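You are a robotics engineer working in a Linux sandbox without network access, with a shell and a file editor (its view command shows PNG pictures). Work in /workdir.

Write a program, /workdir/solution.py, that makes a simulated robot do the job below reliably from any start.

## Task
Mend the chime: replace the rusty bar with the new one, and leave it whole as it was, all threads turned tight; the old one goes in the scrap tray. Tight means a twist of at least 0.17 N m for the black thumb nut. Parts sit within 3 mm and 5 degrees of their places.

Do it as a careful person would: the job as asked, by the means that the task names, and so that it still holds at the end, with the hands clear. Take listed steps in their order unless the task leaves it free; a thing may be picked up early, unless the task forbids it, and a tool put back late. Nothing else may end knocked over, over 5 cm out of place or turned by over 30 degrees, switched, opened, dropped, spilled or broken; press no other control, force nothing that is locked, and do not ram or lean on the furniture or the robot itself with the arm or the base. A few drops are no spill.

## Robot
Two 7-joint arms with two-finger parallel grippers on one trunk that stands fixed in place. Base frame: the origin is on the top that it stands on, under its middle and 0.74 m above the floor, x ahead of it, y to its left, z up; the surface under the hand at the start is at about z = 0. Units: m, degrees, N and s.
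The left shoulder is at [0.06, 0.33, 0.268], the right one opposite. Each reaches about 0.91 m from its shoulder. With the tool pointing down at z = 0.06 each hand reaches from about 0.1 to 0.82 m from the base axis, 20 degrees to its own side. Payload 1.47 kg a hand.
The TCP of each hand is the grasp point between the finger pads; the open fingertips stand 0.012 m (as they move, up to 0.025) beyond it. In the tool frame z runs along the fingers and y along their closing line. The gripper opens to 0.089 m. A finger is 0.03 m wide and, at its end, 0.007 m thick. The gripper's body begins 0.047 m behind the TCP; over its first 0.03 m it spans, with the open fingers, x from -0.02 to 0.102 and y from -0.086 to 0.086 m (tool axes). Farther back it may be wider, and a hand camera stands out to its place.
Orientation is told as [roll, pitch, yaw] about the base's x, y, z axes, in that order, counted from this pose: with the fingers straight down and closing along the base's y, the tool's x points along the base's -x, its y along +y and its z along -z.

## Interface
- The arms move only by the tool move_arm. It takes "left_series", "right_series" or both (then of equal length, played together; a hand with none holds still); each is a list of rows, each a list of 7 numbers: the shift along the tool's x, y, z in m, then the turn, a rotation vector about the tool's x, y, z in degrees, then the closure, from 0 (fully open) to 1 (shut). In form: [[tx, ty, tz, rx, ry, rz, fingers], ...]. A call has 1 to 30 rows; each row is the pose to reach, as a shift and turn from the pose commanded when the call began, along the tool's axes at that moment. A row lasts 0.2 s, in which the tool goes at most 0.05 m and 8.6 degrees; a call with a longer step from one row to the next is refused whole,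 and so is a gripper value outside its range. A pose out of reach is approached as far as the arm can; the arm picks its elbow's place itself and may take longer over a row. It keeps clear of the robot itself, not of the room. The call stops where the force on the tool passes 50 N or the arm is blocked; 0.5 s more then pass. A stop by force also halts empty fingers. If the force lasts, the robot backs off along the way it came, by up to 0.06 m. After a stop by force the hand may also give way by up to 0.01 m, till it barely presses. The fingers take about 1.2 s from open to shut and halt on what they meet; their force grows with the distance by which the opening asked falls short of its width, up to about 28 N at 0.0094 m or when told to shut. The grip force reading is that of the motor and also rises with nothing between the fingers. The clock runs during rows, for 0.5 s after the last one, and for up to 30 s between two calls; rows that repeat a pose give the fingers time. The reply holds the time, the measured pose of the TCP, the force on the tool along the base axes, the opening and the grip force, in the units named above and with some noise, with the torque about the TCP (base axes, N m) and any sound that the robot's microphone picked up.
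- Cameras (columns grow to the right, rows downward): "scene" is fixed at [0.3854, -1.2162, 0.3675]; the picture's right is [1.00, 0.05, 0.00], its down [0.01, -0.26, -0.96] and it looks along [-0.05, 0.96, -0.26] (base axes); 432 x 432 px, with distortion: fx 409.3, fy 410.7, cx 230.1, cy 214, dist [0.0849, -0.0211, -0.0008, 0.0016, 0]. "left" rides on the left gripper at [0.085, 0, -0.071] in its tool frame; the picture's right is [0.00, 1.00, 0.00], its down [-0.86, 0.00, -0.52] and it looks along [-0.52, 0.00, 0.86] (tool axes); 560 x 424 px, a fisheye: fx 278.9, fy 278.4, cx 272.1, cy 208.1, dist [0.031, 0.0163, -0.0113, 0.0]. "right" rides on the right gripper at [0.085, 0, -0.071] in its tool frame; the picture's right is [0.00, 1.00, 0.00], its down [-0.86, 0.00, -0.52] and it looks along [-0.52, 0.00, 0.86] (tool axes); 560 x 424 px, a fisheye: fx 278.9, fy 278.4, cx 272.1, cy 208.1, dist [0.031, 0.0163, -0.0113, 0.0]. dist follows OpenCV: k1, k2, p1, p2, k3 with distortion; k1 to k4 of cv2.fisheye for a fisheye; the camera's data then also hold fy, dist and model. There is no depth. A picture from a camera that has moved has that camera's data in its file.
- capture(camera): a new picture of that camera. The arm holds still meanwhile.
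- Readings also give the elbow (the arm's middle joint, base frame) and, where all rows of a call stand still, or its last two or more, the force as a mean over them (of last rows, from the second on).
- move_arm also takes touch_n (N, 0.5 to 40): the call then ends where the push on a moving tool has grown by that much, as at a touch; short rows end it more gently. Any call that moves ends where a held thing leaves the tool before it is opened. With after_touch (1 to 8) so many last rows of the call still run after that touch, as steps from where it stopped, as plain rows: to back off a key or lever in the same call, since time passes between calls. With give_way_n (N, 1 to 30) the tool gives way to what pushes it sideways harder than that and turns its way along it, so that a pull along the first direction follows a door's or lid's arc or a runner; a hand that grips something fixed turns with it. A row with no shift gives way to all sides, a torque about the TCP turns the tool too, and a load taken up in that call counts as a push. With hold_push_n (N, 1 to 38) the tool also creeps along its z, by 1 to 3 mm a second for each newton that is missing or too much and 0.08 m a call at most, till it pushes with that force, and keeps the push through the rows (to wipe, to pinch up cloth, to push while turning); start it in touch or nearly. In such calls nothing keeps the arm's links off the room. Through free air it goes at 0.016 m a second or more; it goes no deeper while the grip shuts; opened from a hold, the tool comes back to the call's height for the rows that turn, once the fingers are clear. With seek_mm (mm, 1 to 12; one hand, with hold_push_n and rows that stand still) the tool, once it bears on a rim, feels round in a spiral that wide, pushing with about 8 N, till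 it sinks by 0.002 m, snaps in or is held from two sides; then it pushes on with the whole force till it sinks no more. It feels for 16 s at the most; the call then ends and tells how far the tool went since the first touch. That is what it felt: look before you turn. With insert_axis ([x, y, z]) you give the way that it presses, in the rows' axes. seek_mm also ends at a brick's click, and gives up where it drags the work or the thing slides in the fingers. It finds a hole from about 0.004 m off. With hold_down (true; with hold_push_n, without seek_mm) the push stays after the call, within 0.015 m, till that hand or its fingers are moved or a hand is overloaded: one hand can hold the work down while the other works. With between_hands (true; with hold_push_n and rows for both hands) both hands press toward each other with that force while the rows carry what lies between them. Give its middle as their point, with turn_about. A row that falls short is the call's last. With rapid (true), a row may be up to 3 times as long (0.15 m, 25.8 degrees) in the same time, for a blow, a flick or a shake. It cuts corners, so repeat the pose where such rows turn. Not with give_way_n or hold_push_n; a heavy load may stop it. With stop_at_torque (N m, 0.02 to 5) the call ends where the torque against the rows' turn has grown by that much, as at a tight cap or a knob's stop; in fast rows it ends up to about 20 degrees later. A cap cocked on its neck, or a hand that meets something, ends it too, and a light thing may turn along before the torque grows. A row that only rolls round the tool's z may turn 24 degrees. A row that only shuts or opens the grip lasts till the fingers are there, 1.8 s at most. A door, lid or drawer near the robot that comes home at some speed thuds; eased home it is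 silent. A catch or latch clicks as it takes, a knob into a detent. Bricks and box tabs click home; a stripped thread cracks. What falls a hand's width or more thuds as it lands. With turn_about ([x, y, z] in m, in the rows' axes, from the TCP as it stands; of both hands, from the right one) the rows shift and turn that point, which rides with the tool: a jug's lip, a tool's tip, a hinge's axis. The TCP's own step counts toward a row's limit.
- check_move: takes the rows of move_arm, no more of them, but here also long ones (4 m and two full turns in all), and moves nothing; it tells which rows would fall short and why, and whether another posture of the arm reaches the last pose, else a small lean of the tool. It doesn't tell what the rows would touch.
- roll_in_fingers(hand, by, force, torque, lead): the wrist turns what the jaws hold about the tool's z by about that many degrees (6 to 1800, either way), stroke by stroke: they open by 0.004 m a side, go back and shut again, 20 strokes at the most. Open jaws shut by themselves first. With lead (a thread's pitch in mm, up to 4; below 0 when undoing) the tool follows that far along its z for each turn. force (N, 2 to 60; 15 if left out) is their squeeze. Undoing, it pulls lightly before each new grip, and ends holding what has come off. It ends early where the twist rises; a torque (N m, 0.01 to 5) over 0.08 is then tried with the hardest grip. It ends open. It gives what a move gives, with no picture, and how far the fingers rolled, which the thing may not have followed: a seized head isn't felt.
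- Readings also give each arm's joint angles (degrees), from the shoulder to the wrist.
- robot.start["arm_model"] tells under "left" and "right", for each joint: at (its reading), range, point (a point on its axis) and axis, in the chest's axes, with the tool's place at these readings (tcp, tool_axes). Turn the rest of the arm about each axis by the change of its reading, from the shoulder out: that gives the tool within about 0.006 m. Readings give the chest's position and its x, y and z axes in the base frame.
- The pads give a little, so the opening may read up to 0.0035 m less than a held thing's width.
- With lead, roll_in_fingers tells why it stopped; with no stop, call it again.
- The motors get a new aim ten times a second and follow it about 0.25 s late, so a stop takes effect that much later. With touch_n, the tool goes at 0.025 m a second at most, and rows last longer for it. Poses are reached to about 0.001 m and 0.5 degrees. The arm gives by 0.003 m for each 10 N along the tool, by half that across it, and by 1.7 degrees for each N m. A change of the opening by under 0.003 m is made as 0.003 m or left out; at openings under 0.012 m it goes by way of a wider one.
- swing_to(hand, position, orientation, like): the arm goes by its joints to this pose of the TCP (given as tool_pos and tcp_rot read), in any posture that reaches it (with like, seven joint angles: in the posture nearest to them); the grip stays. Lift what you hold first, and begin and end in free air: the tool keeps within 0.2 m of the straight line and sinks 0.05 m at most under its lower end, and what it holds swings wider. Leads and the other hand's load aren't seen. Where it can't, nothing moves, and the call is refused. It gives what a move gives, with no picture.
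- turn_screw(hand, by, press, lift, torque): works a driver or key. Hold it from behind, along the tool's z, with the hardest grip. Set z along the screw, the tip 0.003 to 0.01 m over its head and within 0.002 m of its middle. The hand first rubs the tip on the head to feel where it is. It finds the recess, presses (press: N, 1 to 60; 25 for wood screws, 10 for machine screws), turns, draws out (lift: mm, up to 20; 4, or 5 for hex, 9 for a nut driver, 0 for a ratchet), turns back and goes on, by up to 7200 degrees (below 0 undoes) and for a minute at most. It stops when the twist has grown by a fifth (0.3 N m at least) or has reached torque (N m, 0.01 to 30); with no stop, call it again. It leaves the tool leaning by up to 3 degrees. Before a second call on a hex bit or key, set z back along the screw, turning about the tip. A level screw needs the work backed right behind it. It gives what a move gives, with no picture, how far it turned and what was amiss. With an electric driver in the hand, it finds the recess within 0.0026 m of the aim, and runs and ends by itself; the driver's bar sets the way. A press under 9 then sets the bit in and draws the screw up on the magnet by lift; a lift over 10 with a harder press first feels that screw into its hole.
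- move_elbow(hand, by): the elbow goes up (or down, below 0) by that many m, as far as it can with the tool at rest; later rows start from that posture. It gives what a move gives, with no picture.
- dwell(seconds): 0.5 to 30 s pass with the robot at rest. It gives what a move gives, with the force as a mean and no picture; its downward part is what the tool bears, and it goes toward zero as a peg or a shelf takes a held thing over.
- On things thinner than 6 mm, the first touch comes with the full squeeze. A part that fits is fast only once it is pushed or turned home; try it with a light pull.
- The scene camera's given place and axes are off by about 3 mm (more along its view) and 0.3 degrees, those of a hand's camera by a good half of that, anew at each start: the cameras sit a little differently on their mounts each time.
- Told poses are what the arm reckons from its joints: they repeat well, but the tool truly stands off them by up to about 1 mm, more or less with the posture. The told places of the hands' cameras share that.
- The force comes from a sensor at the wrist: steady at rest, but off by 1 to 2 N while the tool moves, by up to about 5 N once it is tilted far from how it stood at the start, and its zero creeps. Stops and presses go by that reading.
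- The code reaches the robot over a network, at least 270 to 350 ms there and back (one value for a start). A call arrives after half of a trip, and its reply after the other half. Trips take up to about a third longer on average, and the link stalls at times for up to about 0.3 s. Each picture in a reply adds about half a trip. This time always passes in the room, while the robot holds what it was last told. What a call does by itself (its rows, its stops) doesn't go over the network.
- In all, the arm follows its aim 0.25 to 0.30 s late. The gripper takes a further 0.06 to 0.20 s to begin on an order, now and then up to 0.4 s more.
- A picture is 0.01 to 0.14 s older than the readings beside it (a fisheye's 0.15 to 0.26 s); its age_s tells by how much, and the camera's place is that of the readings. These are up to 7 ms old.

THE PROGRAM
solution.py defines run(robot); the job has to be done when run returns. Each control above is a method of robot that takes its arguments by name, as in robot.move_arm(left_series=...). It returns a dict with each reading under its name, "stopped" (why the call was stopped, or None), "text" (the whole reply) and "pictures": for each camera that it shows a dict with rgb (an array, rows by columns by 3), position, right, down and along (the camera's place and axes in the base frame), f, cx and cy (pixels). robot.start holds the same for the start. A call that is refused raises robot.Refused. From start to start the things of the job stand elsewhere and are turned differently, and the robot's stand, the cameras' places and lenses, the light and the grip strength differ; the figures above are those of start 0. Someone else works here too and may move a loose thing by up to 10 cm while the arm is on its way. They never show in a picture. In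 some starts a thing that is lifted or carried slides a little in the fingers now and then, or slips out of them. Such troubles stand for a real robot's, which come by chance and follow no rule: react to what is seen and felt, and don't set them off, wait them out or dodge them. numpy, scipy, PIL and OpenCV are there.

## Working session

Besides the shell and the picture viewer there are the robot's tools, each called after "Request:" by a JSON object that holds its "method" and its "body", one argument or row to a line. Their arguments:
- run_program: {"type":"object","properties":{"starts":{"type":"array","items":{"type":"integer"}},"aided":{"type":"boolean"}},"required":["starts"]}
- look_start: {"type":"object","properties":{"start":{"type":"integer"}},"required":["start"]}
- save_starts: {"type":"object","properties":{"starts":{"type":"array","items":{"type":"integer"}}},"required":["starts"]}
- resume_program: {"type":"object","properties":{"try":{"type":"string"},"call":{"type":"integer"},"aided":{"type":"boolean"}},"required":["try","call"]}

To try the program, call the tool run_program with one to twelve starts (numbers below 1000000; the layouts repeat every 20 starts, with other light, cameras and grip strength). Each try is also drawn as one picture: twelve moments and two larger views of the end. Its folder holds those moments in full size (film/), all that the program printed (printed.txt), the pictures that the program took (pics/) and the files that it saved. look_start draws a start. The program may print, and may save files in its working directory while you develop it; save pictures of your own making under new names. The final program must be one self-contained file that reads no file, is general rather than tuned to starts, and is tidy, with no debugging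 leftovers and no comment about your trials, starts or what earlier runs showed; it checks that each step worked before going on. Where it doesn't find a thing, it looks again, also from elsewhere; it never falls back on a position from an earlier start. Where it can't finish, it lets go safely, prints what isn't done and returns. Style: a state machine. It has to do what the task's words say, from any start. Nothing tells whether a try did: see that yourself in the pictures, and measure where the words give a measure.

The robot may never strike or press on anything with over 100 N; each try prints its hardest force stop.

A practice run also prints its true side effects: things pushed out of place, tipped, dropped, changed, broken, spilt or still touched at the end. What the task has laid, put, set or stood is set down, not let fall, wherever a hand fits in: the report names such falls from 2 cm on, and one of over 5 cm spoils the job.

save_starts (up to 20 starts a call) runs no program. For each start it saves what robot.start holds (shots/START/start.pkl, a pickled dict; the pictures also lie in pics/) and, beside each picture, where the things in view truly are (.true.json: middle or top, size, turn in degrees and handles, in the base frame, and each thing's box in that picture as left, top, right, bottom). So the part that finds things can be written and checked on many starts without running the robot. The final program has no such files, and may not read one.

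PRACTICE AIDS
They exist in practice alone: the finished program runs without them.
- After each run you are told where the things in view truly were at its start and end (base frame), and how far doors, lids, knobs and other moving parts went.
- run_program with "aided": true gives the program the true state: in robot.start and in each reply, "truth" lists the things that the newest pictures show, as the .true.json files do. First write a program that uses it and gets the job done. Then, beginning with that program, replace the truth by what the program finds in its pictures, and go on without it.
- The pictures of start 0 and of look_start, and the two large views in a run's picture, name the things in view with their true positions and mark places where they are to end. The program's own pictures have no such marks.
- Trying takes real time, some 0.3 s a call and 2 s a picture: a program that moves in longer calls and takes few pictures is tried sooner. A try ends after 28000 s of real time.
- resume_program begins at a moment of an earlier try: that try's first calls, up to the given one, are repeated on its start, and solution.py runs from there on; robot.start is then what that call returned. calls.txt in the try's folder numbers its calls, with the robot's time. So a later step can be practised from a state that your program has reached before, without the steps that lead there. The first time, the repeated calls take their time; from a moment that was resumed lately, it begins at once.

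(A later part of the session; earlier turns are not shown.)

```bash
cd /workdir && cat job.py
```

```text
# ---------------------------------------------------------------- moving about the work

TRAVEL, HOVER, OVER_TABLE = 0.175, 0.115, 0.042
GATE = (0.23, -0.03, 0.0)  # in the chime's frame: the near arm comes and goes by this point
LEDGE_U, TIPPING_U, LEDGE_V = 0.125, 0.138, 0.032  # where the nuts are kept on the board
FINGERS = np.array([(x, side * y, z) for x in (-0.016, -0.008, 0.0, 0.008, 0.016) for side in (-1, 1)
                    for y, z in ((0.018, 0.0235), (0.027, 0.0235), (0.018, 0.008), (0.031, 0.008))])
PATIENCE = 20  # how often one state may be entered


class Workplace:
    """What is known of the things on the table, and the skills that all steps share.

    The arm whose shoulder stands next to the chime is called near, the other far.
    Only one of them works at a time while the other keeps out of its way.
    """

    def __init__(self, robot):
        self.arms = Arm(robot, "left"), Arm(robot, "right")
        self.near = self.far = self.worker = None
        self.posture = self.work_posture = "elbow up"  # of the near arm
        self.chime = self.cover = self.tray = self.old_bar = self.new_bar = self.card = None
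        self.cover_spot = None
        self.side = 1       # the sign of the chime's v toward the far arm
        self.mend_v = None  # the v of the bar to be replaced
        self.loose_nuts = []
        self.fast_nuts = {(u, v) for u in (-STUD_U, STUD_U) for v in (-BAR_V, BAR_V)}

    def point(self, u, v, z):
        return self.chime.pose.out([u, v, z])

    def heading(self, angle):
        """A heading counted from the chime's outer end toward the far arm."""
        return self.chime.pose.yaw + self.side * angle

    def rest_far(self):
        rest = self.far.shoulder + 0.3 * toward(self.heading(0)) + UP * SAFE_HEIGHT
        self.travel(self.far, rest, self.heading(0), width=WIDE)

    def take_posture(self, posture):
        """Swings the near arm into another posture, high over the place for the cover.

        Parked, its shoulder bulges away from the chime. With the elbow out, its hand comes closest to it.
        """
        near, outward = self.near, bearing(self.cover_spot.pose.p - self.near.shoulder)
        pose, first = hand(near.shoulder + 0.475 * toward(outward) + UP * 0.36, outward), -near.sense * outward
        self.travel(near, pose.p, outward, width=WIDE)
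        near.swing(pose, like={"parked": [-140, 0, first + 140, 90, 0, 90, 0],
                               "elbow up": [first, 0, 0, 90, 0, 90, 0],
                               "elbow out": [first + 120, -65, -60, 90, -60, 115, 45]}[posture])
        self.posture = posture

    def use(self, arm):
        """Takes the other arm out of the way of this one."""
        if arm is self.near and self.worker is not arm:
            self.rest_far()
        posture = self.work_posture if arm is self.near else "parked"
        if posture != self.posture:
            self.take_posture(posture)
        self.worker = arm
        return arm

    def over_chime(self, point, radius=0.1):
        return span(point - self.chime.pose.p) < radius

    def travel(self, arm, point, heading, **options):
        """Takes the empty hand up, across and down."""
        arm.rise(TRAVEL)
        if arm is self.near:
            gate, by_gate = self.point(*GATE), self.over_chime(point) != self.over_chime(arm.aim.p)
        else:  # the far hand has room to rise and to turn round only over the middle of the chime
            gate = self.chime.pose.p
            by_gate = (point[2] > 0.3) != (arm.aim.p[2] > 0.3) \
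                or (point[2] < 0.3 and abs(wrap(heading - arm.heading)) > 90)
        if by_gate:
            arm.go(at_height(gate, arm.aim.p[2]), heading if arm is self.near else None)
            arm.go(at_height(gate, max(point[2], TRAVEL)), heading)
        if point[2] > arm.aim.p[2] + 0.002:
            arm.go(arm.in_reach(at_height(arm.aim.p, point[2])))
        elif point[2] < arm.aim.p[2] - 0.002:
            arm.go(arm.in_reach(at_height(point, arm.aim.p[2])), heading, **options)
        arm.go(point, heading, rest=1, **options)

    def carry(self, arm, goal):
        """Takes the load to over a level pose, as low as the things on the way allow."""
        stops = [Pose.level(arm.load.pose.p, arm.load.pose.yaw), goal]
        inner, outer = sorted(stops, key=lambda stop: span(stop.p - self.chime.pose.p))
        if self.over_chime(inner.p) and not self.over_chime(outer.p):
            end = math.copysign(LEDGE_U, self.chime.pose.into(outer.p)[0])
            gate = Pose.level(self.point(*GATE), inner.yaw) if arm is self.near \
                else Pose.level(self.point(end, self.mend_v, 0.0), outer.yaw)
            if span(gate.p - outer.p) > 0.01:
                stops.insert(1, gate)
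        works = 0.1 + corners(arm.load.thing.shape)[:, 0].max()
        for first, last in zip(stops, stops[1:]):
            u = self.chime.pose.into([first.p, last.p])[:, 0]
            height = arm.load.thing.grip.clear if u.min() < works and u.max() > -works else OVER_TABLE
            arm.shift(UP * (height - arm.load.foot), step=0.012, rest=1)
            self.look(arm)
            arm.move(arm.carrying(Pose(at_height(last.p, height), last.R)), step=0.02, rest=1)

    def look(self, arm):
        """Takes a picture, notes how the load sits in the fingers and masks it."""
        view = arm.look()
        if arm.load:
            thing = arm.load.thing
            found = max((fit([view], thing.shape, view.tool.then(arm.hold.shifted(UP * slide)),
                             thing.grip.play, (6, 3, 2), view.tool.R) for slide in (0.0, 0.004, 0.008)),
                        key=lambda found: found.share)
            if found.sound:
                arm.hold = view.tool.sees(found.pose)
            arm.load.pose = view.tool.then(arm.hold)
            view.mask(arm.load.corners)
        return view

    def mask_twins(self, view, item):
        """Keeps the other nuts out of the search for one."""
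        if item.thing is NUT:
            for nut in self.loose_nuts:
                if nut is not item:
                    view.mask(nut.corners, margin=0)
            for u, v in self.fast_nuts:
                view.mask(self.point(u, v, SEAT + BAR_THICK) + corners(NUT.shape), margin=0)

    def sight(self, view, item, radius=0.13):
        """Updates an item from a picture; False where it does not show."""
        thing, guess = item.thing, item.pose
        level = guess.tilt < 4
        if level:
            guess = Pose.level(guess.p * (FLAT if item in (self.chime, self.tray) else 1), guess.yaw)
        self.mask_twins(view, item)
        found = fit([view], thing.shape, guess, thing.play)
        if level and thing is not NUT and not (found.sound and found.share > 0.75):
            other = recognise([view], thing, guess.p, radius, guess.p[2])
            found = other if other and (other.share > found.share or not found.sound) else found
        if found.sound:
            item.pose = found.pose.facing(guess.yaw) if level else found.pose
        return found.sound

    def look_from(self, arm, point, heading):
        self.travel(arm, arm.in_reach(point), heading, width=WIDE)
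        return self.look(arm)

    def find(self, arm, item, heading):
        """Looks for an item from over its last place; for a large one also from higher up."""
        for height, turn in ((TRAVEL, 0), (0.28, 0), (0.28, 40), (0.28, -40)):
            if self.sight(self.look_from(arm, at_height(item.pose.p, height), heading + turn), item):
                return
            if item.thing.grip:
                item.lost = True
                break
        raise Setback(f"the {item.thing.name} is not where it was left")

    def look_round(self, item, point):
        """Pictures from three sides of a point, kept toward the chime's centre line, where there is room."""
        u, v, z = self.chime.pose.into(point)
        arm, views = self.use(self.near if u > 0.2 else self.far if u < -0.05 else self.worker), []
        for angle in (0, 45, 90) if abs(wrap(arm.heading - self.heading(0))) < 45 else (90, 45, 0):
            place = self.point(u + 0.04 * toward(angle)[0], v - np.clip(v, -0.06, 0.06), z)
            views.append(self.look_from(arm, place, self.heading(angle)))
            self.mask_twins(views[-1], item)
        return views

    def search(self, item):
        """Finds a lost item near its last place or along the table, then works out how it lies."""
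        for point in (at_height(item.middle, item.top + 0.17),
                      *(self.point(u, 0.0, 0.29) for u in (0.3, 0.5, 0.1, -0.1))):
            found = locate(self.look_round(item, point), item.thing, point, 0.25)
            if found:
                item.pose = found.pose
                views = self.look_round(item, at_height(item.middle, max(item.top + 0.08, HOVER)))
                found = refit(views, item.thing, found.pose)
                item.pose = found.pose if found.sound else item.pose
                item.lost = item.foot < -0.006
                if not item.lost:
                    return
        raise Setback(f"the {item.thing.name} is not to be seen")

    def calibrate(self, arm, u, angles):
        """Finds the chime and the camera's true seat from pictures at several headings."""
        views = []
        for angle in angles:
            self.travel(arm, self.point(u, 0.0, 0.19), self.heading(angle), width=WIDE)
            views.append(self.look(arm))
        self.sight(views[-1], self.chime)
        guess = Pose.level(self.chime.pose.p * FLAT, self.chime.pose.yaw)
        found = fit(views, self.chime.thing.shape, guess, ON_TABLE, calibrate=True)
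        if not found.sound:
            raise Setback("the pictures of the chime do not agree")
        self.chime.pose = found.pose

    def clashes(self, tool):
        """How much the fingers, opened for a nut, would come down on other things."""
        points, others = tool.out(FINGERS), (self.chime, self.card, self.new_bar, self.tray, self.cover)
        return sum(part.depth(item.pose.into(points)).sum() for item in others for part in item.thing.shape)

    def nut_grip(self, nut, heading, lean):
        """The tool pose that takes a nut with most room for the fingers; after a miss, the next best."""
        turns = (0, 30, -30, 60, -60, 90)
        if 15 < nut.pose.tilt < 165:
            heading += wrap(bearing(nut.pose.R[:, 2]) - heading, 180)
        point = at_height(nut.middle, nut.foot + NUT.grip.height + 0.00012 * abs(lean))
        poses = [min((hand(point + (slide + 0.0001 * lean) * toward(heading + turn), heading + turn, lean)
                      for slide in (0.0, 0.004, -0.004, 0.008, -0.008)), key=self.clashes) for turn in turns]
        return sorted(poses, key=self.clashes)[nut.misses % len(poses)]

    def grip_pose(self, item, heading, lean):
        """The tool pose that takes an item as it lies; after repeated misses, elsewhere along it."""
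        if item.thing is NUT:
            return self.nut_grip(item, heading, lean)
        grip = item.thing.grip
        item.pose = item.pose.facing(heading - self.side * grip.across)
        lies = item.pose if item.pose.tilt < 30 else Pose.level(item.pose.p, item.pose.yaw)
        pose = lies.then(hand(UP * grip.height, self.side * grip.across))
        return pose.shifted(pose.R[:, 0] * grip.length * (0, 0, 0.25, -0.25, 0.4, -0.4)[item.misses % 6])

    def grasp(self, arm, item, heading, lean=0.0):
        """Takes hold of an item that has just been found, and looks out for it on the way."""
        grip, name, is_nut = item.thing.grip, item.thing.name, item.thing is NUT

        def check(leeway, may_hide):
            before = item.pose.p
            if not (self.sight(self.look(arm), item) or may_hide) or span(item.pose.p - before) > leeway:
                raise Setback(f"the {name} is no longer where it was")

        goal = self.grip_pose(item, heading, lean)
        way = max(0.04, HOVER - goal.p[2])
        self.travel(arm, goal.out(-UP * way), bearing(goal.R[:, 0]), width=grip.opening)
        check(0.01, may_hide=is_nut)
        goal = self.grip_pose(item, heading, lean)
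        arm.settle(Pose(goal.out(UP * (0.01 - way)), goal.R), 0.001)
        slack = item.top - item.foot - 0.005 if is_nut else 0.0075
        if arm.feel(goal.R[:, 2] * arm.tool.into(goal.p)[2], 4, step=0.005) and arm.tool.into(goal.p)[2] > slack:
            item.lost, item.misses = True, item.misses + 1
            raise Setback(f"something keeps the fingers from the {name}")
        check(0.003, may_hide=item.thing is not COVER)
        arm.fingers(0.0)
        if not (EMPTY if is_nut else 0.55 * grip.width) < arm.read("grip_width") < 1.2 * grip.width:
            arm.fingers(grip.opening)
            item.lost, item.misses = True, item.misses + 1
            raise Setback(f"the fingers missed the {name}")
        if is_nut and item.pose.tilt < 15:
            item.pose = Pose.level(item.pose.p, arm.heading)
        item.misses = 0
        arm.take(item)
        self.look(arm)

    def fetch(self, arm, item, heading):
        """Finds an item, takes it and lifts it free, unless it is in the hand; False where it is fast."""
        if arm.load is not item:
            if item.lost:
                self.search(item)
            else:
                self.find(self.use(arm), item, heading)
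            self.grasp(self.use(arm), item, heading)
            if arm.feel(UP * 0.012, 7, step=0.002):
                arm.fingers(item.thing.grip.opening)
        return arm.load is item

    def lower(self, arm, support, place, gap, within=0.0005):
        """Lines the load up over its place on a support and lowers it till it touches.

        Gives the load's pose as seen from that place.
        """
        for _ in range(6):
            goal = support.pose.then(place).shifted(UP * gap)
            miss = goal.sees(arm.load.pose)
            if span(miss.p) > 0.01:
                self.carry(arm, goal)
            elif span(miss.p) < within and abs(miss.p[2]) < 0.002 and angle_of(miss.R) < 1000 * within:
                break
            else:
                arm.settle(arm.carrying(goal.shifted(UP * max(miss.p[2], 0.0))), 0.7 * within)
                if miss.p[2] > 0.002 and arm.feel(-UP * miss.p[2], 4, step=0.004):
                    arm.shift(UP * 0.01, rest=1)
            view = self.look(arm)
            if support.thing and not self.sight(view, support) and support is self.tray:
                raise Setback("the scrap tray is no longer where it was")
        else:
            if span(miss.p) > 4 * within or miss.p[2] > 0.005:
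                raise Setback(f"the {arm.load.thing.name} could not be lined up")
        arm.feel(-UP * (gap + 0.006), 2.5)
        view = self.look(arm)
        if support.thing:
            self.sight(view, support)
        return support.pose.then(place).sees(arm.load.pose)

    def release(self, arm):
        """Lets go, rises and checks by a picture that the item has stayed."""
< truncated lines 292-352 >
...FLAT, self.heading(0))

    def loosen_cover(self):
        """The near hand holds the board down while the far hand pulls the cover off its catch."""
        near, far = self.near, self.far
        self.travel(near, self.point(0.26, -0.03 * self.side, 0.2), self.heading(0), width=0.0)
        near.raise_elbow()
        self.calibrate(far, 0.0, (40, 130, 90))
        self.cover = Item(COVER, self.chime.pose.then(Pose.level(UP * LEDGE, 0)))
        held_at = self.cover.pose.p
        near.move(hand(self.point(0.18, 0.0, 0.107), self.heading(0), lean=25))
        near.move(hand(self.point(0.139, 0.0, 0.055), self.heading(0), lean=25), rest=1)
        if not near.feel(-UP * 0.016, 3, step=0.002):
            raise Setback("the hand missed the board")
        near.shift(-UP * 0.004, rest=2)
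        self.grasp(far, self.cover, self.heading(90))
        loose, start = False, far.tool.p[2]
        while not loose and span(self.cover.pose.p - held_at) < 0.008 and far.aim.p[2] < start + 0.03:
            far.shift(UP * 0.003, rest=2)
            loose = far.tool.p[2] > start + 0.006 and far.read("ft_force")[2] > -4
        far.feel(-UP * (far.tool.p[2] - start + 0.008), 2.5)
        self.release(far)
        self.rest_far()
        near.shift(UP * 0.03 + 0.01 * toward(self.heading(0)))
        near.go(self.point(0.2, 0.0, 0.19), self.heading(0), width=WIDE)
        if not loose:
            raise Setback("the cover did not come loose")
        return self.lay_cover_aside

    def lay_cover_aside(self):
        near = self.use(self.near)
        if not self.fetch(near, self.cover, self.heading(90)):
            return self.loosen_cover
        miss = self.lower(near, self.cover_spot, Pose.level(0 * UP, 0), 0.01, within=0.003)
        if miss.p[2] > 0.005:
            raise Setback("the cover does not reach the table")
        self.release(near)
        return self.inspect_chime

    def inspect_chime(self):
        """Tells the rusty bar from the brass one."""
        far = self.use(self.far)
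        for angle in (90, 50, 130):
            self.travel(far, self.point(0.0, 0.0, TRAVEL), self.heading(angle))
            view = self.look(far)
            for v in (-BAR_V, BAR_V):
                chime = Item(open_chime(brass_v=-v), self.chime.pose)
                found = recognise([view], chime.thing, chime.pose.p, 0.13)
                if found and abs(wrap(found.pose.yaw - chime.pose.yaw)) < 90:
                    old_bar = Item(OLD_BAR, found.pose.then(Pose.level([0.0, v, SEAT], 0)))
                    if self.sight(view, old_bar, 0.01):
                        self.chime.thing, self.chime.pose = chime.thing, found.pose
                        self.old_bar, self.mend_v = old_bar, v
                        return self.undo_nut
        raise Setback("the rusty bar is not to be seen")

    def nut_on_stud(self, u, v, heading):
        """Hovers over a stud; gives the foot of the nut on it, or None where there is none."""
        far = self.use(self.far)
        if not self.over_chime(far.aim.p):
            self.find(far, self.chime, self.heading(60))
        self.travel(far, self.point(u, v, HOVER), heading, width=NUT.grip.opening)
        view, before = self.look(far), self.chime.pose.p
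        if not self.sight(view, self.chime) or span(self.chime.pose.p - before) > 0.01:
            self.find(far, self.chime, self.heading(60))
            raise Setback("the chime is no longer where it was")
        guess = self.chime.pose.then(Pose.level([u, v, SEAT + BAR_THICK + 0.003], 0))
        found = fit([view], NUT.shape, guess, (0.0003, 0.0003, 0.005, SET, SET, SET), (8, 4, 2))
        return found.pose if found.sound else None

    def undo_nut(self):
        far, u = self.far, self.to_undo[0]
        foot = self.nut_on_stud(u, self.mend_v, self.heading(60))
        nut = Item(NUT, self.chime.pose.then(Pose.level([u, self.mend_v, STUD_TOP], 0)))
        if foot:
            far.settle(hand(foot.p + UP * NUT.grip.height, self.heading(60)))
            if not any(far.roll(by=-1800, lead=-1.0) for _ in range(6)) or far.read("grasp_force") < 5:
                raise Setback("the thumb nut did not come off")
            nut.pose = Pose.level(at_height(foot.p, far.tool.p[2] - NUT.grip.height), far.heading)
            far.take(nut)
        self.loose_nuts.append(nut)
        self.fast_nuts.remove((self.to_undo.pop(0), self.mend_v))
        return self.lay_nut_aside

    def lay_nut_aside(self):
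        """Stands the nut in the far hand on the board: the first at its inner end, the second at its outer."""
        far, nut = self.far, self.loose_nuts[-1]
        if not far.load:
            return self.recover_nut
        u, v = (-LEDGE_U, self.mend_v) if len(self.loose_nuts) == 1 else (LEDGE_U, self.side * LEDGE_V)
        if self.lower(far, self.chime, Pose.level([u, v, LEDGE], 0), 0.008, within=0.002).p[2] > 0.004:
            raise Setback("the thumb nut does not reach the board")
        nut.pose = Pose.level(at_height(nut.pose.p, LEDGE), nut.pose.yaw)
        if not self.release(far):
            raise Setback("the thumb nut did not stay on the board")
        return self.undo_nut if self.to_undo else self.start_nut if self.to_fit else self.scrap_old_bar

    def recover_nut(self):
        """Finds a fallen nut and, unless the far hand can take it as it stands, moves it one step on.

        It is brought to the ledge and laid along the chime; there the near hand, which has room
        to lean, tips it over stroke by stroke until it stands on its neck.
        """
        nut, place = self.loose_nuts[-1], self.point(TIPPING_U, self.side * LEDGE_V, LEDGE)
        if not self.worker.load:
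            self.search(nut)
            lies, reached = self.chime.pose.sees(nut.pose), span(nut.middle - self.far.shoulder) < 0.7
            if lies.tilt < 15 and self.to_fit and span(lies.p - [self.to_fit[0], self.mend_v, 0.0]) < 0.003:
                return self.start_nut
            if lies.tilt > 15 and span(nut.middle - place) < 0.025 and abs(lies.R[1, 2]) < 0.35:
                self.grasp(self.use(self.near), nut, self.heading(0), lean=-25 if lies.R[0, 2] < -0.3 else 25)
            else:
                inward = self.heading(0) - 30 * np.sign(lies.p[1])
                self.grasp(self.use(self.far if reached else self.near), nut, inward)
                if reached and lies.tilt < 15:
                    return self.lay_nut_aside
        arm, lean = self.worker, 0.0
        if abs(arm.lean) > 10:
            lean = np.clip(arm.lean - math.copysign(nut.pose.tilt, arm.lean), -50, 25)
        arm.shift(UP * (NUT.grip.clear - nut.foot), step=0.012)
        arm.go(at_height(place, arm.aim.p[2]), self.heading(0), step=0.02)
        goal = hand(arm.aim.p, arm.heading, lean)
        arm.move(goal.shifted((place - goal.then(arm.hold).out(UP * NUT_HEAD)) * FLAT), rest=1)
        lowest = min(nut.foot, arm.aim.out(FINGERS)[:, 2].min())
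        arm.feel(UP * (place[2] - lowest + (0.004 if lean else -0.01)), 3, step=0.003)
        arm.fingers(NUT.grip.opening)
        arm.shift(UP * 0.07, step=0.015)
        return self.recover_nut

    def in_tray(self, item):
        return (np.abs(self.tray.pose.into(item.corners)) < (0.1, 0.055, 0.02)).all()

    def scrap_old_bar(self):
        if span(self.point(0.0, self.mend_v, 0.0) - self.near.shoulder) < 0.2:
            self.work_posture = "elbow out"
        near, old_bar = self.use(self.near), self.old_bar
        if old_bar.lost:
            self.search(old_bar)
        elif not near.load:
            self.find(near, self.tray, self.heading(0))
            self.calibrate(near, 0.03, (80, 40, 0))
        if near.load or not self.in_tray(old_bar):
            if not self.fetch(near, old_bar, self.heading(0)):
                raise Setback("the rusty bar is stuck")
            miss = self.lower(near, self.tray, Pose.level(UP * TRAY_FLOOR, 0), 0.014, within=0.004)
            if miss.p[2] > 0.012 or span(miss.p) > 0.015:
                raise Setback("the rusty bar does not reach the floor of the tray")
            old_bar.pose = Pose.level(at_height(old_bar.pose.p, TRAY_FLOOR), old_bar.pose.yaw)
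            if not self.release(near) or not self.in_tray(old_bar):
                raise Setback("the rusty bar does not lie in the tray")
        return self.seat_new_bar

    def seat_new_bar(self):
        near, seat = self.use(self.near), Pose.level([0.0, self.mend_v, SEAT], 0)
        if not self.fetch(near, self.new_bar, self.heading(0)):
            raise Setback("the new bar is stuck")
        if self.lower(near, self.chime, seat, 0.016, within=0.0005).p[2] > 0.005:
            near.shift(UP * 0.008, step=0.004, rest=1)
            raise Setback("the new bar does not go down over the studs")
        self.new_bar.pose = self.chime.pose.then(seat)
        if not self.release(near) or span(self.new_bar.pose.p - self.point(*seat.p)) > 0.0025:
            raise Setback("the new bar does not lie on its seat")
        self.work_posture, self.to_fit = "elbow up", [STUD_U, -STUD_U]
        return self.start_nut

    def start_nut(self):
        """Sets a nut on its stud, gives it a third of a turn and tugs to feel that it has caught."""
        nut, u = self.loose_nuts[-1], self.to_fit[0]
        if nut.lost:
            return self.recover_nut
        far = self.use(self.far)
        if self.fetch(far, nut, self.heading(0)):
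            place = Pose.level([u, self.mend_v, STUD_TOP], 60 * self.side + 60)
            self.lower(far, self.chime, place, 0.005, within=0.0005)
            far.play([far.carrying(Pose.level(nut.pose.p, nut.pose.yaw - 8 * k)) for k in range(1, 16)],
                     hold_push_n=4)
            if not far.feel(UP * 0.006, 4, step=0.0007):
                nut.misses += 1
                nut.lost = nut.misses > 2
                raise Setback("the thumb nut has not caught its thread")
            far.fingers(NUT.grip.opening)
        self.loose_nuts.pop()
        self.fast_nuts.add((u, self.mend_v))
        return self.run_nut_down

    def run_nut_down(self):
        far, u = self.far, self.to_fit[0]
        foot = self.nut_on_stud(u, self.mend_v, self.heading(60))
        if not foot:
            self.fast_nuts.remove((u, self.mend_v))
            self.loose_nuts.append(Item(NUT, Pose.level(self.point(u, self.mend_v, STUD_TOP), 0)))
            self.loose_nuts[-1].lost = True
            return self.start_nut
        far.settle(hand(foot.p + UP * NUT.grip.height, self.heading(60)))
        if not any(far.roll(by=1800, lead=1.0, torque=0.25) for _ in range(5)):
            raise Setback("the thumb nut does not get tight")
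        foot = self.nut_on_stud(u, self.mend_v, self.heading(60))
        if not foot or self.chime.pose.into(foot.p)[2] > SEAT + BAR_THICK + 0.002:
            raise Setback("the thumb nut is not down on the bar")
        self.to_fit.pop(0)
        self.to_snug.append((u, self.mend_v))
        if self.to_fit:
            return self.start_nut
        self.to_snug += [(-STUD_U, -self.mend_v), (STUD_U, -self.mend_v)]
        return self.snug_nut

    def snug_nut(self):
        """Turns a nut on in small steps until the wrist feels well over the twist asked for."""
        far, (u, v), twists = self.far, self.to_snug[0], []
        foot = self.nut_on_stud(u, v, self.heading(0) + 15)
        if not foot:
            raise Setback("a thumb nut is not to be seen")
        far.settle(hand(foot.p + UP * NUT.grip.height, self.heading(0) + 15))
        far.fingers(0.0)
        while len(twists) < 4 or (np.mean(twists[-4:]) < 0.24 and len(twists) < (30 if v == self.mend_v else 9)):
            far.go(far.aim.p, far.heading - 3)
            twists.append(far.read("moment")[2])
        far.fingers(NUT.grip.opening)
        if np.mean(twists[-4:]) < 0.19:
            raise Setback("a thumb nut is not tight")
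        self.to_snug.pop(0)
        return self.snug_nut if self.to_snug else self.close_cover

    def close_cover(self):
        near, seat = self.use(self.near), Pose.level(UP * LEDGE, 0)
        if not near.load and not self.cover.lost:
            self.find(near, self.chime, self.heading(90))
        if self.fetch(near, self.cover, self.heading(90)):
            if self.lower(near, self.chime, seat, 0.014, within=0.0007).p[2] > 0.004:
                near.shift(UP * 0.01, step=0.004, rest=1)
                raise Setback("the cover does not go down on the board")
            for push in (10, 16, 22, 28, 34):
                near.play([near.aim] * 8, hold_push_n=push)
                if "snap" in near.reply["text"]:
                    break
            else:
                near.shift(UP * 0.02, step=0.004, rest=1)
                raise Setback("the cover has not snapped on")
            self.cover.pose = self.chime.pose.then(seat)
            self.release(near)
        if self.cover.lost or span(self.cover.pose.p - self.chime.pose.p) > 0.004:
            raise Setback("the cover does not sit on the board")
        return self.clear_hands

    def clear_hands(self):
        self.travel(self.near, self.point(0.23, 0.0, 0.26), self.heading(0), width=WIDE)

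    def back_off(self):
        """After a setback: empty hands rise and open, and the near arm takes its posture anew."""
        if self.cover and self.worker is self.near and not self.near.load:
            self.posture = None
        for arm in self.arms:
            if not arm.load and arm.aim.p[2] < TRAVEL:
                arm.rise(TRAVEL, step=0.015)
                arm.fingers(WIDE)

    def give_up(self):
        """Sets down what is still held and takes the hands away."""
        for arm in self.arms:
            if arm.load:
                opening = arm.load.thing.grip.opening
                arm.feel(-UP * (arm.load.foot + 0.005), 3, step=0.003)
                arm.fingers(opening)
        self.back_off()


def run(robot):
    job = Job(robot)
    stages = [(job.find_chime, "finding the things"), (job.loosen_cover, "taking the cover off"),
              (job.undo_nut, "undoing the thumb nuts"), (job.scrap_old_bar, "scrapping the rusty bar"),
              (job.seat_new_bar, "seating the new bar"), (job.start_nut, "tightening the thumb nuts"),
              (job.close_cover, "putting the cover on"), (job.clear_hands, "clearing the hands")]
    state, visits = job.find_chime, Counter()
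    while state and visits[state] < PATIENCE:
        visits[state] += 1
        if len(stages) > 1 and state == stages[1][0]:
            stages.pop(0)
        try:
            state = state()
        except (Setback, robot.Refused) as trouble:
            print(f"{stages[0][1]}: {trouble}")
            with suppress(Setback, robot.Refused):
                job.back_off()
    if state:
        with suppress(Setback, robot.Refused):
            job.give_up()
        print(f"Not done: {', '.join(words for _, words in stages)}.")
    else:
        print("The chime is mended.")
```

```bash
cd /workdir && sed -n 285,358p job.py; cat dev.py c1.py; cat rep.py; cat j3.py
```

```text
        view = self.look(arm)
        if support.thing:
            self.sight(view, support)
        return support.pose.then(place).sees(arm.load.pose)

    def release(self, arm):
        """Lets go, rises and checks by a picture that the item has stayed."""
        item, left = arm.load, arm.load.pose
        arm.fingers(item.thing.grip.opening)
        arm.shift(UP * 0.05, step=0.015, rest=1)
        item.lost = not self.sight(self.look(arm), item) or span(item.pose.p - left.p) > 0.005
        return not item.lost


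# ---------------------------------------------------------------- the state machine

class Job(Workplace):
    """Each state does one step, checks it and returns the state that follows."""

    def __init__(self, robot):
        super().__init__(robot)
        self.to_undo = [-STUD_U, STUD_U]
        self.to_fit = []
        self.to_snug = []

    def find_chime(self):
        for arm in self.arms:
            arm.rise(SAFE_HEIGHT)
        for turn in (0, 60, -60, 120, -120):
            fits = []
            for arm in self.arms:
                arm.go(arm.aim.p, bearing(arm.aim.p - arm.shoulder) + turn, rest=1)
                fits.append(recognise([arm.look()], CLOSED_CHIME, arm.aim.p, 0.55))
            if any(fits):
                pose = min(filter(None, fits), key=lambda found: found.doubt).pose
                self.chime = Item(CLOSED_CHIME, Pose.level(pose.p * FLAT, pose.yaw).facing(bearing(pose.p)))
                self.near, self.far = sorted(self.arms, key=lambda arm: span(arm.shoulder - pose.p))
                self.side = 1 if self.chime.pose.into(self.far.shoulder)[1] > 0 else -1
                return self.survey_table
        raise Setback("the chime is not to be seen")

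    def survey_table(self):
        near, views = self.use(self.near), []
        self.calibrate(near, 0.03, (80, 40, 0))
        for u, v in ((0.25, -0.03), (0.42, -0.12), (0.56, -0.1), (0.45, 0.05), (0.35, -0.22)):
            self.travel(near, near.in_reach(self.point(u, v, SAFE_HEIGHT)), self.heading(0))
            views.append(near.look())
            if len(views) >= 3:
                tray = recognise(views, TRAY, self.point(0.35, 0.0, 0.0), 0.4)
                new_bar = recognise(views, NEW_BAR, self.point(0.35, 0.0, 0.0), 0.4, CARD_REST)
                if tray and new_bar:
                    self.tray = Item(TRAY, tray.pose.facing(self.heading(0)))
                    self.new_bar, self.card = Item(NEW_BAR, new_bar.pose), Item(CARD, new_bar.pose)
                    self.cover_spot = Item(None, self.free_spot(views))
                    return self.loosen_cover
        raise Setback("the new bar or the scrap tray is not to be seen")

    def free_spot(self, views):
        """A place on the bare table for the cover, in easy reach and with room all round."""
        u, v = np.meshgrid(np.arange(0.0, 0.9, 0.007), np.arange(-0.5, 0.5, 0.005))
        grid = self.chime.pose.out(np.dstack([u, v, np.zeros_like(u)]))
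        bare = np.max([view.likeness("green", grid) for view in views], axis=0) > 0.5
        room = 0.005 * cv2.distanceTransform(cv2.medianBlur(bare.astype(np.uint8), 3), cv2.DIST_C, 3)
        reach = np.linalg.norm(grid - self.near.shoulder, axis=2)
        merit = np.where((u > 0.3) & (reach < 0.66), np.minimum(room, 0.13) - 0.1 * np.abs(reach - 0.48), 0.0)
        if merit.max() < 0.07:
            raise Setback("there is no room to lay the cover down")
        return Pose.level(grid[np.unravel_index(merit.argmax(), merit.shape)] * FLAT, self.heading(0))

    def loosen_cover(self):
        """The near hand holds the board down while the far hand pulls the cover off its catch."""
        near, far = self.near, self.far
        self.travel(near, self.point(0.26, -0.03 * self.side, 0.2), self.heading(0), width=0.0)
        near.raise_elbow()


# ================================================================ development logging (not in the final program)
import pickle, traceback, re as _re, sys as _sys
_log = open('log.txt', 'w'); _print = print
np.set_printoptions(precision=1, suppress=True, linewidth=200, floatmode='fixed')
def L(*a): _print(*a, file=_log, flush=True)
def print(*a): L('!!', *a)
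DEV = dict(n=0, truth=None, job=None, calls=0, state='', drops=Counter(), budget={}, hazard=0.05, stop=None, resume=None, salt=0)
def _stack():
    f = _sys._getframe(); names = []
    while f: names.append(f.f_code.co_name); f = f.f_back
    return names
class Proxy:
    def __init__(s, r): s._r = r; s.Refused = r.Refused; s.start = r.start
    def __getattr__(s, name):
        def call(**kw):
            a = kw.get('hand') or kw.get('camera') or ('left' if 'left_series' in kw else 'right')
            job = DEV['job']; arm = [x for x in job.arms if x.name == a][0]; key = DEV['state']; k = None
            if name == 'move_arm' and arm.load and len(kw) == 1 and 'carry' in _stack() and DEV['drops'][key] < DEV['budget'].get(key, 0):
                rows = kw[a + '_series']; k = next((k for k in range(min(26, len(rows))) if DEV['rng'].random() < DEV['hazard'] * (0.15 if abs(rows[-1][2]) > 0.7 * np.linalg.norm(rows[-1][:3]) else 1)), None)
            if k is not None:
                DEV['drops'][key] += 1
                s._r.move_arm(**{a + '_series': rows[:k] + [r[:6] + [1 - (arm.load.thing.grip.width + .008) / WIDE] for r in (rows[k:] + rows[-1:] * 4)[:4]]}); DEV['calls'] += 1
                r = dict(s._r.move_arm(**{a + '_series': [[0, 0, 0, 0, 0, 0, 1]]})); r['stopped'] = 'the held thing left the tool'; r['text'] += '\nINJECTED: the held thing left the tool'
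            else:
                r = getattr(s._r, name)(**kw)
            DEV['calls'] += 1
            if name == 'capture':
                DEV['truth'] = r.get('truth'); DEV['n'] += 1
                tag = [n for n in _stack() if n not in ('call', 'look', 'new', '_stack', 'look_from', 'look_round')][0]
                pickle.dump(dict(pic=r['pictures'][a], truth=r.get('truth'), arm=a, mount=arm.mount.copy(), chime=job.chime and (job.chime.pose.p, job.chime.pose.R), read={k: v for k, v in arm.reply.items() if k not in ('pictures', 'truth', 'arm_model')}), open(f"{DEV['n']:03d}_{tag}.pkl", 'wb'))
                return r
            ex = [_re.sub(r"; the commanded pose.*", "", l).replace('the force on the tool changed by as much as was asked', 'TOUCH')[:150] for l in r['text'].split('\n') if not l.startswith(('left_', 'right_', 'clock', 'chest')) and 'joints allow' not in l]
            o = {k: v for k, v in kw.items() if not k.endswith('series') and k not in ('hand', 'position', 'orientation', 'like')}
            p = np.array(r[a + '_tool_pos']); p = job.chime.pose.into(p) if job.chime else p
            L('  .' if not (o or ex) else '  *', DEV['calls'], a[0], r['clock'], p * 1000, 'F', r[a + '_ft_force'], 'Mz', r[a + '_moment'][2], 'w', r[a + '_grip_width'], 'J', [int(x) for x in r[a + '_joint angles']], o or '', *ex)
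            return r
        return call
NAMES = {'chime': 'door chime base', 'cover': 'chime cover', 'thumb nut': 'black thumb nut'}
def err(item):
    ts = [t for t in DEV['truth'] or [] if t['name'] == NAMES.get(item.thing.name, item.thing.name) and 'centre' in t]
    if not ts: return ''
    c = item.pose.out(UP * ts[0]['size'][2] / 2)
    t = min(ts, key=lambda t: span(np.array(t['centre']) - c))
    return f"err {(c - t['centre']) * 1000} yaw {wrap(item.pose.yaw - t['yaw'], 180):.1f} truetilt {t['tilt']}"
def where(item):
    job = DEV['job']; q = job.chime.pose.sees(item.pose) if item is not job.chime else item.pose
    return f"{item.thing.name} {q.p * 1000} yaw {q.yaw:.1f} tilt {q.tilt:.1f}" + (f" axis {bearing(q.R[:, 2]):.0f}" if q.tilt > 4 else '')
_fit = fit
def fit(*a, **k):
    r = _fit(*a, **k); DEV.setdefault('fits', []).append(round(float(r.share), 2)); return r
_locate = locate
def locate(views, thing, around, radius):
    r = _locate(views, thing, around, radius)
    pickle.dump(dict(n=DEV['n'], count=len(views), thing=thing.name, around=around, radius=radius, clear=[np.packbits(v.clear > .5) for v in views], found=r and (r.pose.p, r.pose.R)), open(f"loc_{DEV['n']:03d}.pk", 'wb'))
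    L(f" #{DEV['n']} locate", thing.name, r and f"{r.matched} {r.share:.2f} {where(Item(thing, r.pose))} {err(Item(thing, r.pose))}"); return r
_search = Workplace.search
def _new_search(self, item):
    _search(self, item); L(f" #{DEV['n']} FOUND", DEV['fits'][-1], where(item), err(item))
Workplace.search = _new_search
def _wrapm(cls, name, after):
    old = getattr(cls, name)
    def new(self, *a, **k):
        DEV['fits'] = []
        r = old(self, *a, **k); after(self, r, *a); return r
    new.__name__ = name
    setattr(cls, name, new)
_wrapm(Workplace, 'sight', lambda s, r, view, item, *a: L(f" #{DEV['n']} sight", r, DEV['fits'][:5], where(item), err(item)))
_wrapm(Workplace, 'look', lambda s, r, arm: arm.load and L(f" #{DEV['n']} held", DEV['fits'], arm.hold.p * 1000, where(arm.load), err(arm.load)))
_wrapm(Workplace, 'calibrate', lambda s, r, arm, *a: L(f" #{DEV['n']} calibrated", arm.name, DEV['fits'][-1], arm.mount * 1000, 'bias', arm.bias * 1000, err(s.chime)))
_wrapm(Workplace, 'lower', lambda s, r, *a: L(" lowered", r.p * 1000, round(r.yaw, 1), round(r.tilt, 1)))
_wrapm(Job, 'nut_on_stud', lambda s, r, *a: L(f" #{DEV['n']} on stud", DEV['fits'][-1:], r and (where(Item(NUT, r)), err(Item(NUT, r)))))
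_wrapm(Job, 'free_spot', lambda s, r, *a: L(" spot", s.chime.pose.into(r.p) * 1000, where(s.tray), err(s.tray), where(s.new_bar), err(s.new_bar)))
def _things(): return {k: v for k, v in globals().items() if isinstance(v, Thing)}
class _Dump(pickle.Pickler):
    def persistent_id(s, o):
        if isinstance(o, Proxy): return 'robot'
        if isinstance(o, Thing): return next((k for k, v in _things().items() if v is o), 'open')
        if isinstance(o, type) and o.__name__ in ('Pose', 'Item', 'Arm'): return 'class ' + o.__name__
class _Load(pickle.Unpickler):
    def persistent_load(s, k): return DEV['robot'] if k == 'robot' else open_chime(BAR_V) if k == 'open' else globals()[k.split()[-1]]
_init = Job.__init__
def _new_init(self, robot):
    DEV['job'], DEV['robot'] = self, robot
    if DEV['resume']:
        import io, base64
        state, DEV['calls'], DEV['n'], fields = _Load(io.BytesIO(base64.b64decode(DEV['resume']))).load()
        robot.start = fields['arms'][0].reply; _init(self, robot); vars(self).update(fields); self.find_chime = getattr(self, state)
    else: _init(self, robot)
    DEV['rng'] = np.random.default_rng(int(1e4 * np.abs(self.arms[0].read('tool_pos')).sum()) + int(10 * np.abs(self.arms[1].read('joint angles')).sum()) + DEV['salt'])
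    globals().get('SETUP', lambda j: None)(self)
Job.__init__ = _new_init
def _state(name):
    old = getattr(Job, name)
    def new(self):
        L('==', name, 'call', DEV['calls']); DEV['state'] = name
        if name == DEV['stop']: return None
        for a in self.arms: a.reply = {k: v for k, v in a.reply.items() if k not in ('pictures', 'truth', 'arm_model')}
        _Dump(open(f"state_{DEV['calls']:04d}.pk", 'wb')).dump((name, DEV['calls'], DEV['n'], {k: v for k, v in vars(self).items() if not callable(v)}))
        return old(self)
    new.__name__ = name
    setattr(Job, name, new)
for _n, _f in list(vars(Job).items()):
    if callable(_f) and _f.__code__.co_argcount == 1 and _f.__name__ == _n and not _n.startswith('_') and _n not in ('back_off', 'give_up', 'nut_on_stud', 'free_spot', 'nut_place', 'undone'): _state(_n)
_run = run
def run(robot):
    try: _run(Proxy(robot))
    except Exception: L(traceback.format_exc()); _print(traceback.format_exc()[-300:])
DEV['salt'] = 2
def SETUP(job):
    kinds = ['lay_nut_aside', 'start_nut', 'scrap_old_bar', 'seat_new_bar', 'close_cover']
    DEV['budget'] = {k: 1 for k in DEV['rng'].choice(kinds, 2, replace=False, p=[.05, .25, .2, .25, .25])}; DEV['hazard'] = 0.06; L('budget', DEV['budget'])
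# compact report of setbacks and searches:  rep.py RUN [starts]
import re,sys,glob
for f in sorted(glob.glob(f'runs/{sys.argv[1]}_*/log.txt')):
    if sys.argv[2:] and f.split('start')[1].split('/')[0] not in sys.argv[2:]: continue
    print('---',f.split('/')[1]); last=''; seen={}
    for l in open(f):
        l=l.rstrip()
        if l.startswith('=='): last=l
        if ' FOUND ' in l or ('locate' in l and 'None' in l):
            l=re.sub(r'\s+',' ',l).replace('FOUND ','').replace('thumb nut','nut').replace('rusty bar','old').replace('new bar','new').replace('truetilt','T').replace('[ ','[')
            l=re.sub(r'(-?\d+)\.\d\b',r'\1',l)
            if ' nut ' in l: l=re.sub(r' yaw \S+','',l)
        elif l.startswith('!!') or 'Error' in l or 'STOP' in l or ('stopped' in l and 'TOUCH' not in l and 'left the tool' not in l and 'come off' not in l and 'twist at the wrist' not in l):
            l='  '+re.sub(r'!! [a-z ]+: ','!! ',l)[:170].replace('from the fingers','')+' @'+last[3:].replace(' call','')
        else: continue
        k=re.sub(r'#\d+|\d\.\d+|@.*| err.*','',l); seen[k]=seen.get(k,0)+1
        if seen[k]<=2 or 'slipped' in l: print(l)
    print('  last',last)
import re,sys
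for r in sys.argv[1:]:
    out=[];last=None
    for l in open(f'runs/{r}/log.txt'):
        if l.startswith('=='): st=l.split()[1]; 
        m=re.match(r'  [.*] (\d+) r \S+ \[\s*(\S+)\s+(\S+)\s+(\S+)\].* J \[(.*?)\](.*)',l)
        if m and st in('scrap_old_bar','seat_new_bar'):
            u,v,z=map(float,m.group(2,3,4)); J=eval('['+m.group(5)+']')
            if last is None or abs(u-last[0])+abs(v-last[1])>20 or abs(J[2]-last[2])>12 or 'out of reach' in l:
                out.append(f"{st[:2]}{m.group(1)}({u:.0f},{v:.0f},{z:.0f}):{J[0]},{J[1]},{J[2]}{'!' if 'out of reach' in l else ''}"); last=(u,v,J[2])
    print(r,' '.join(out[:26]))
```

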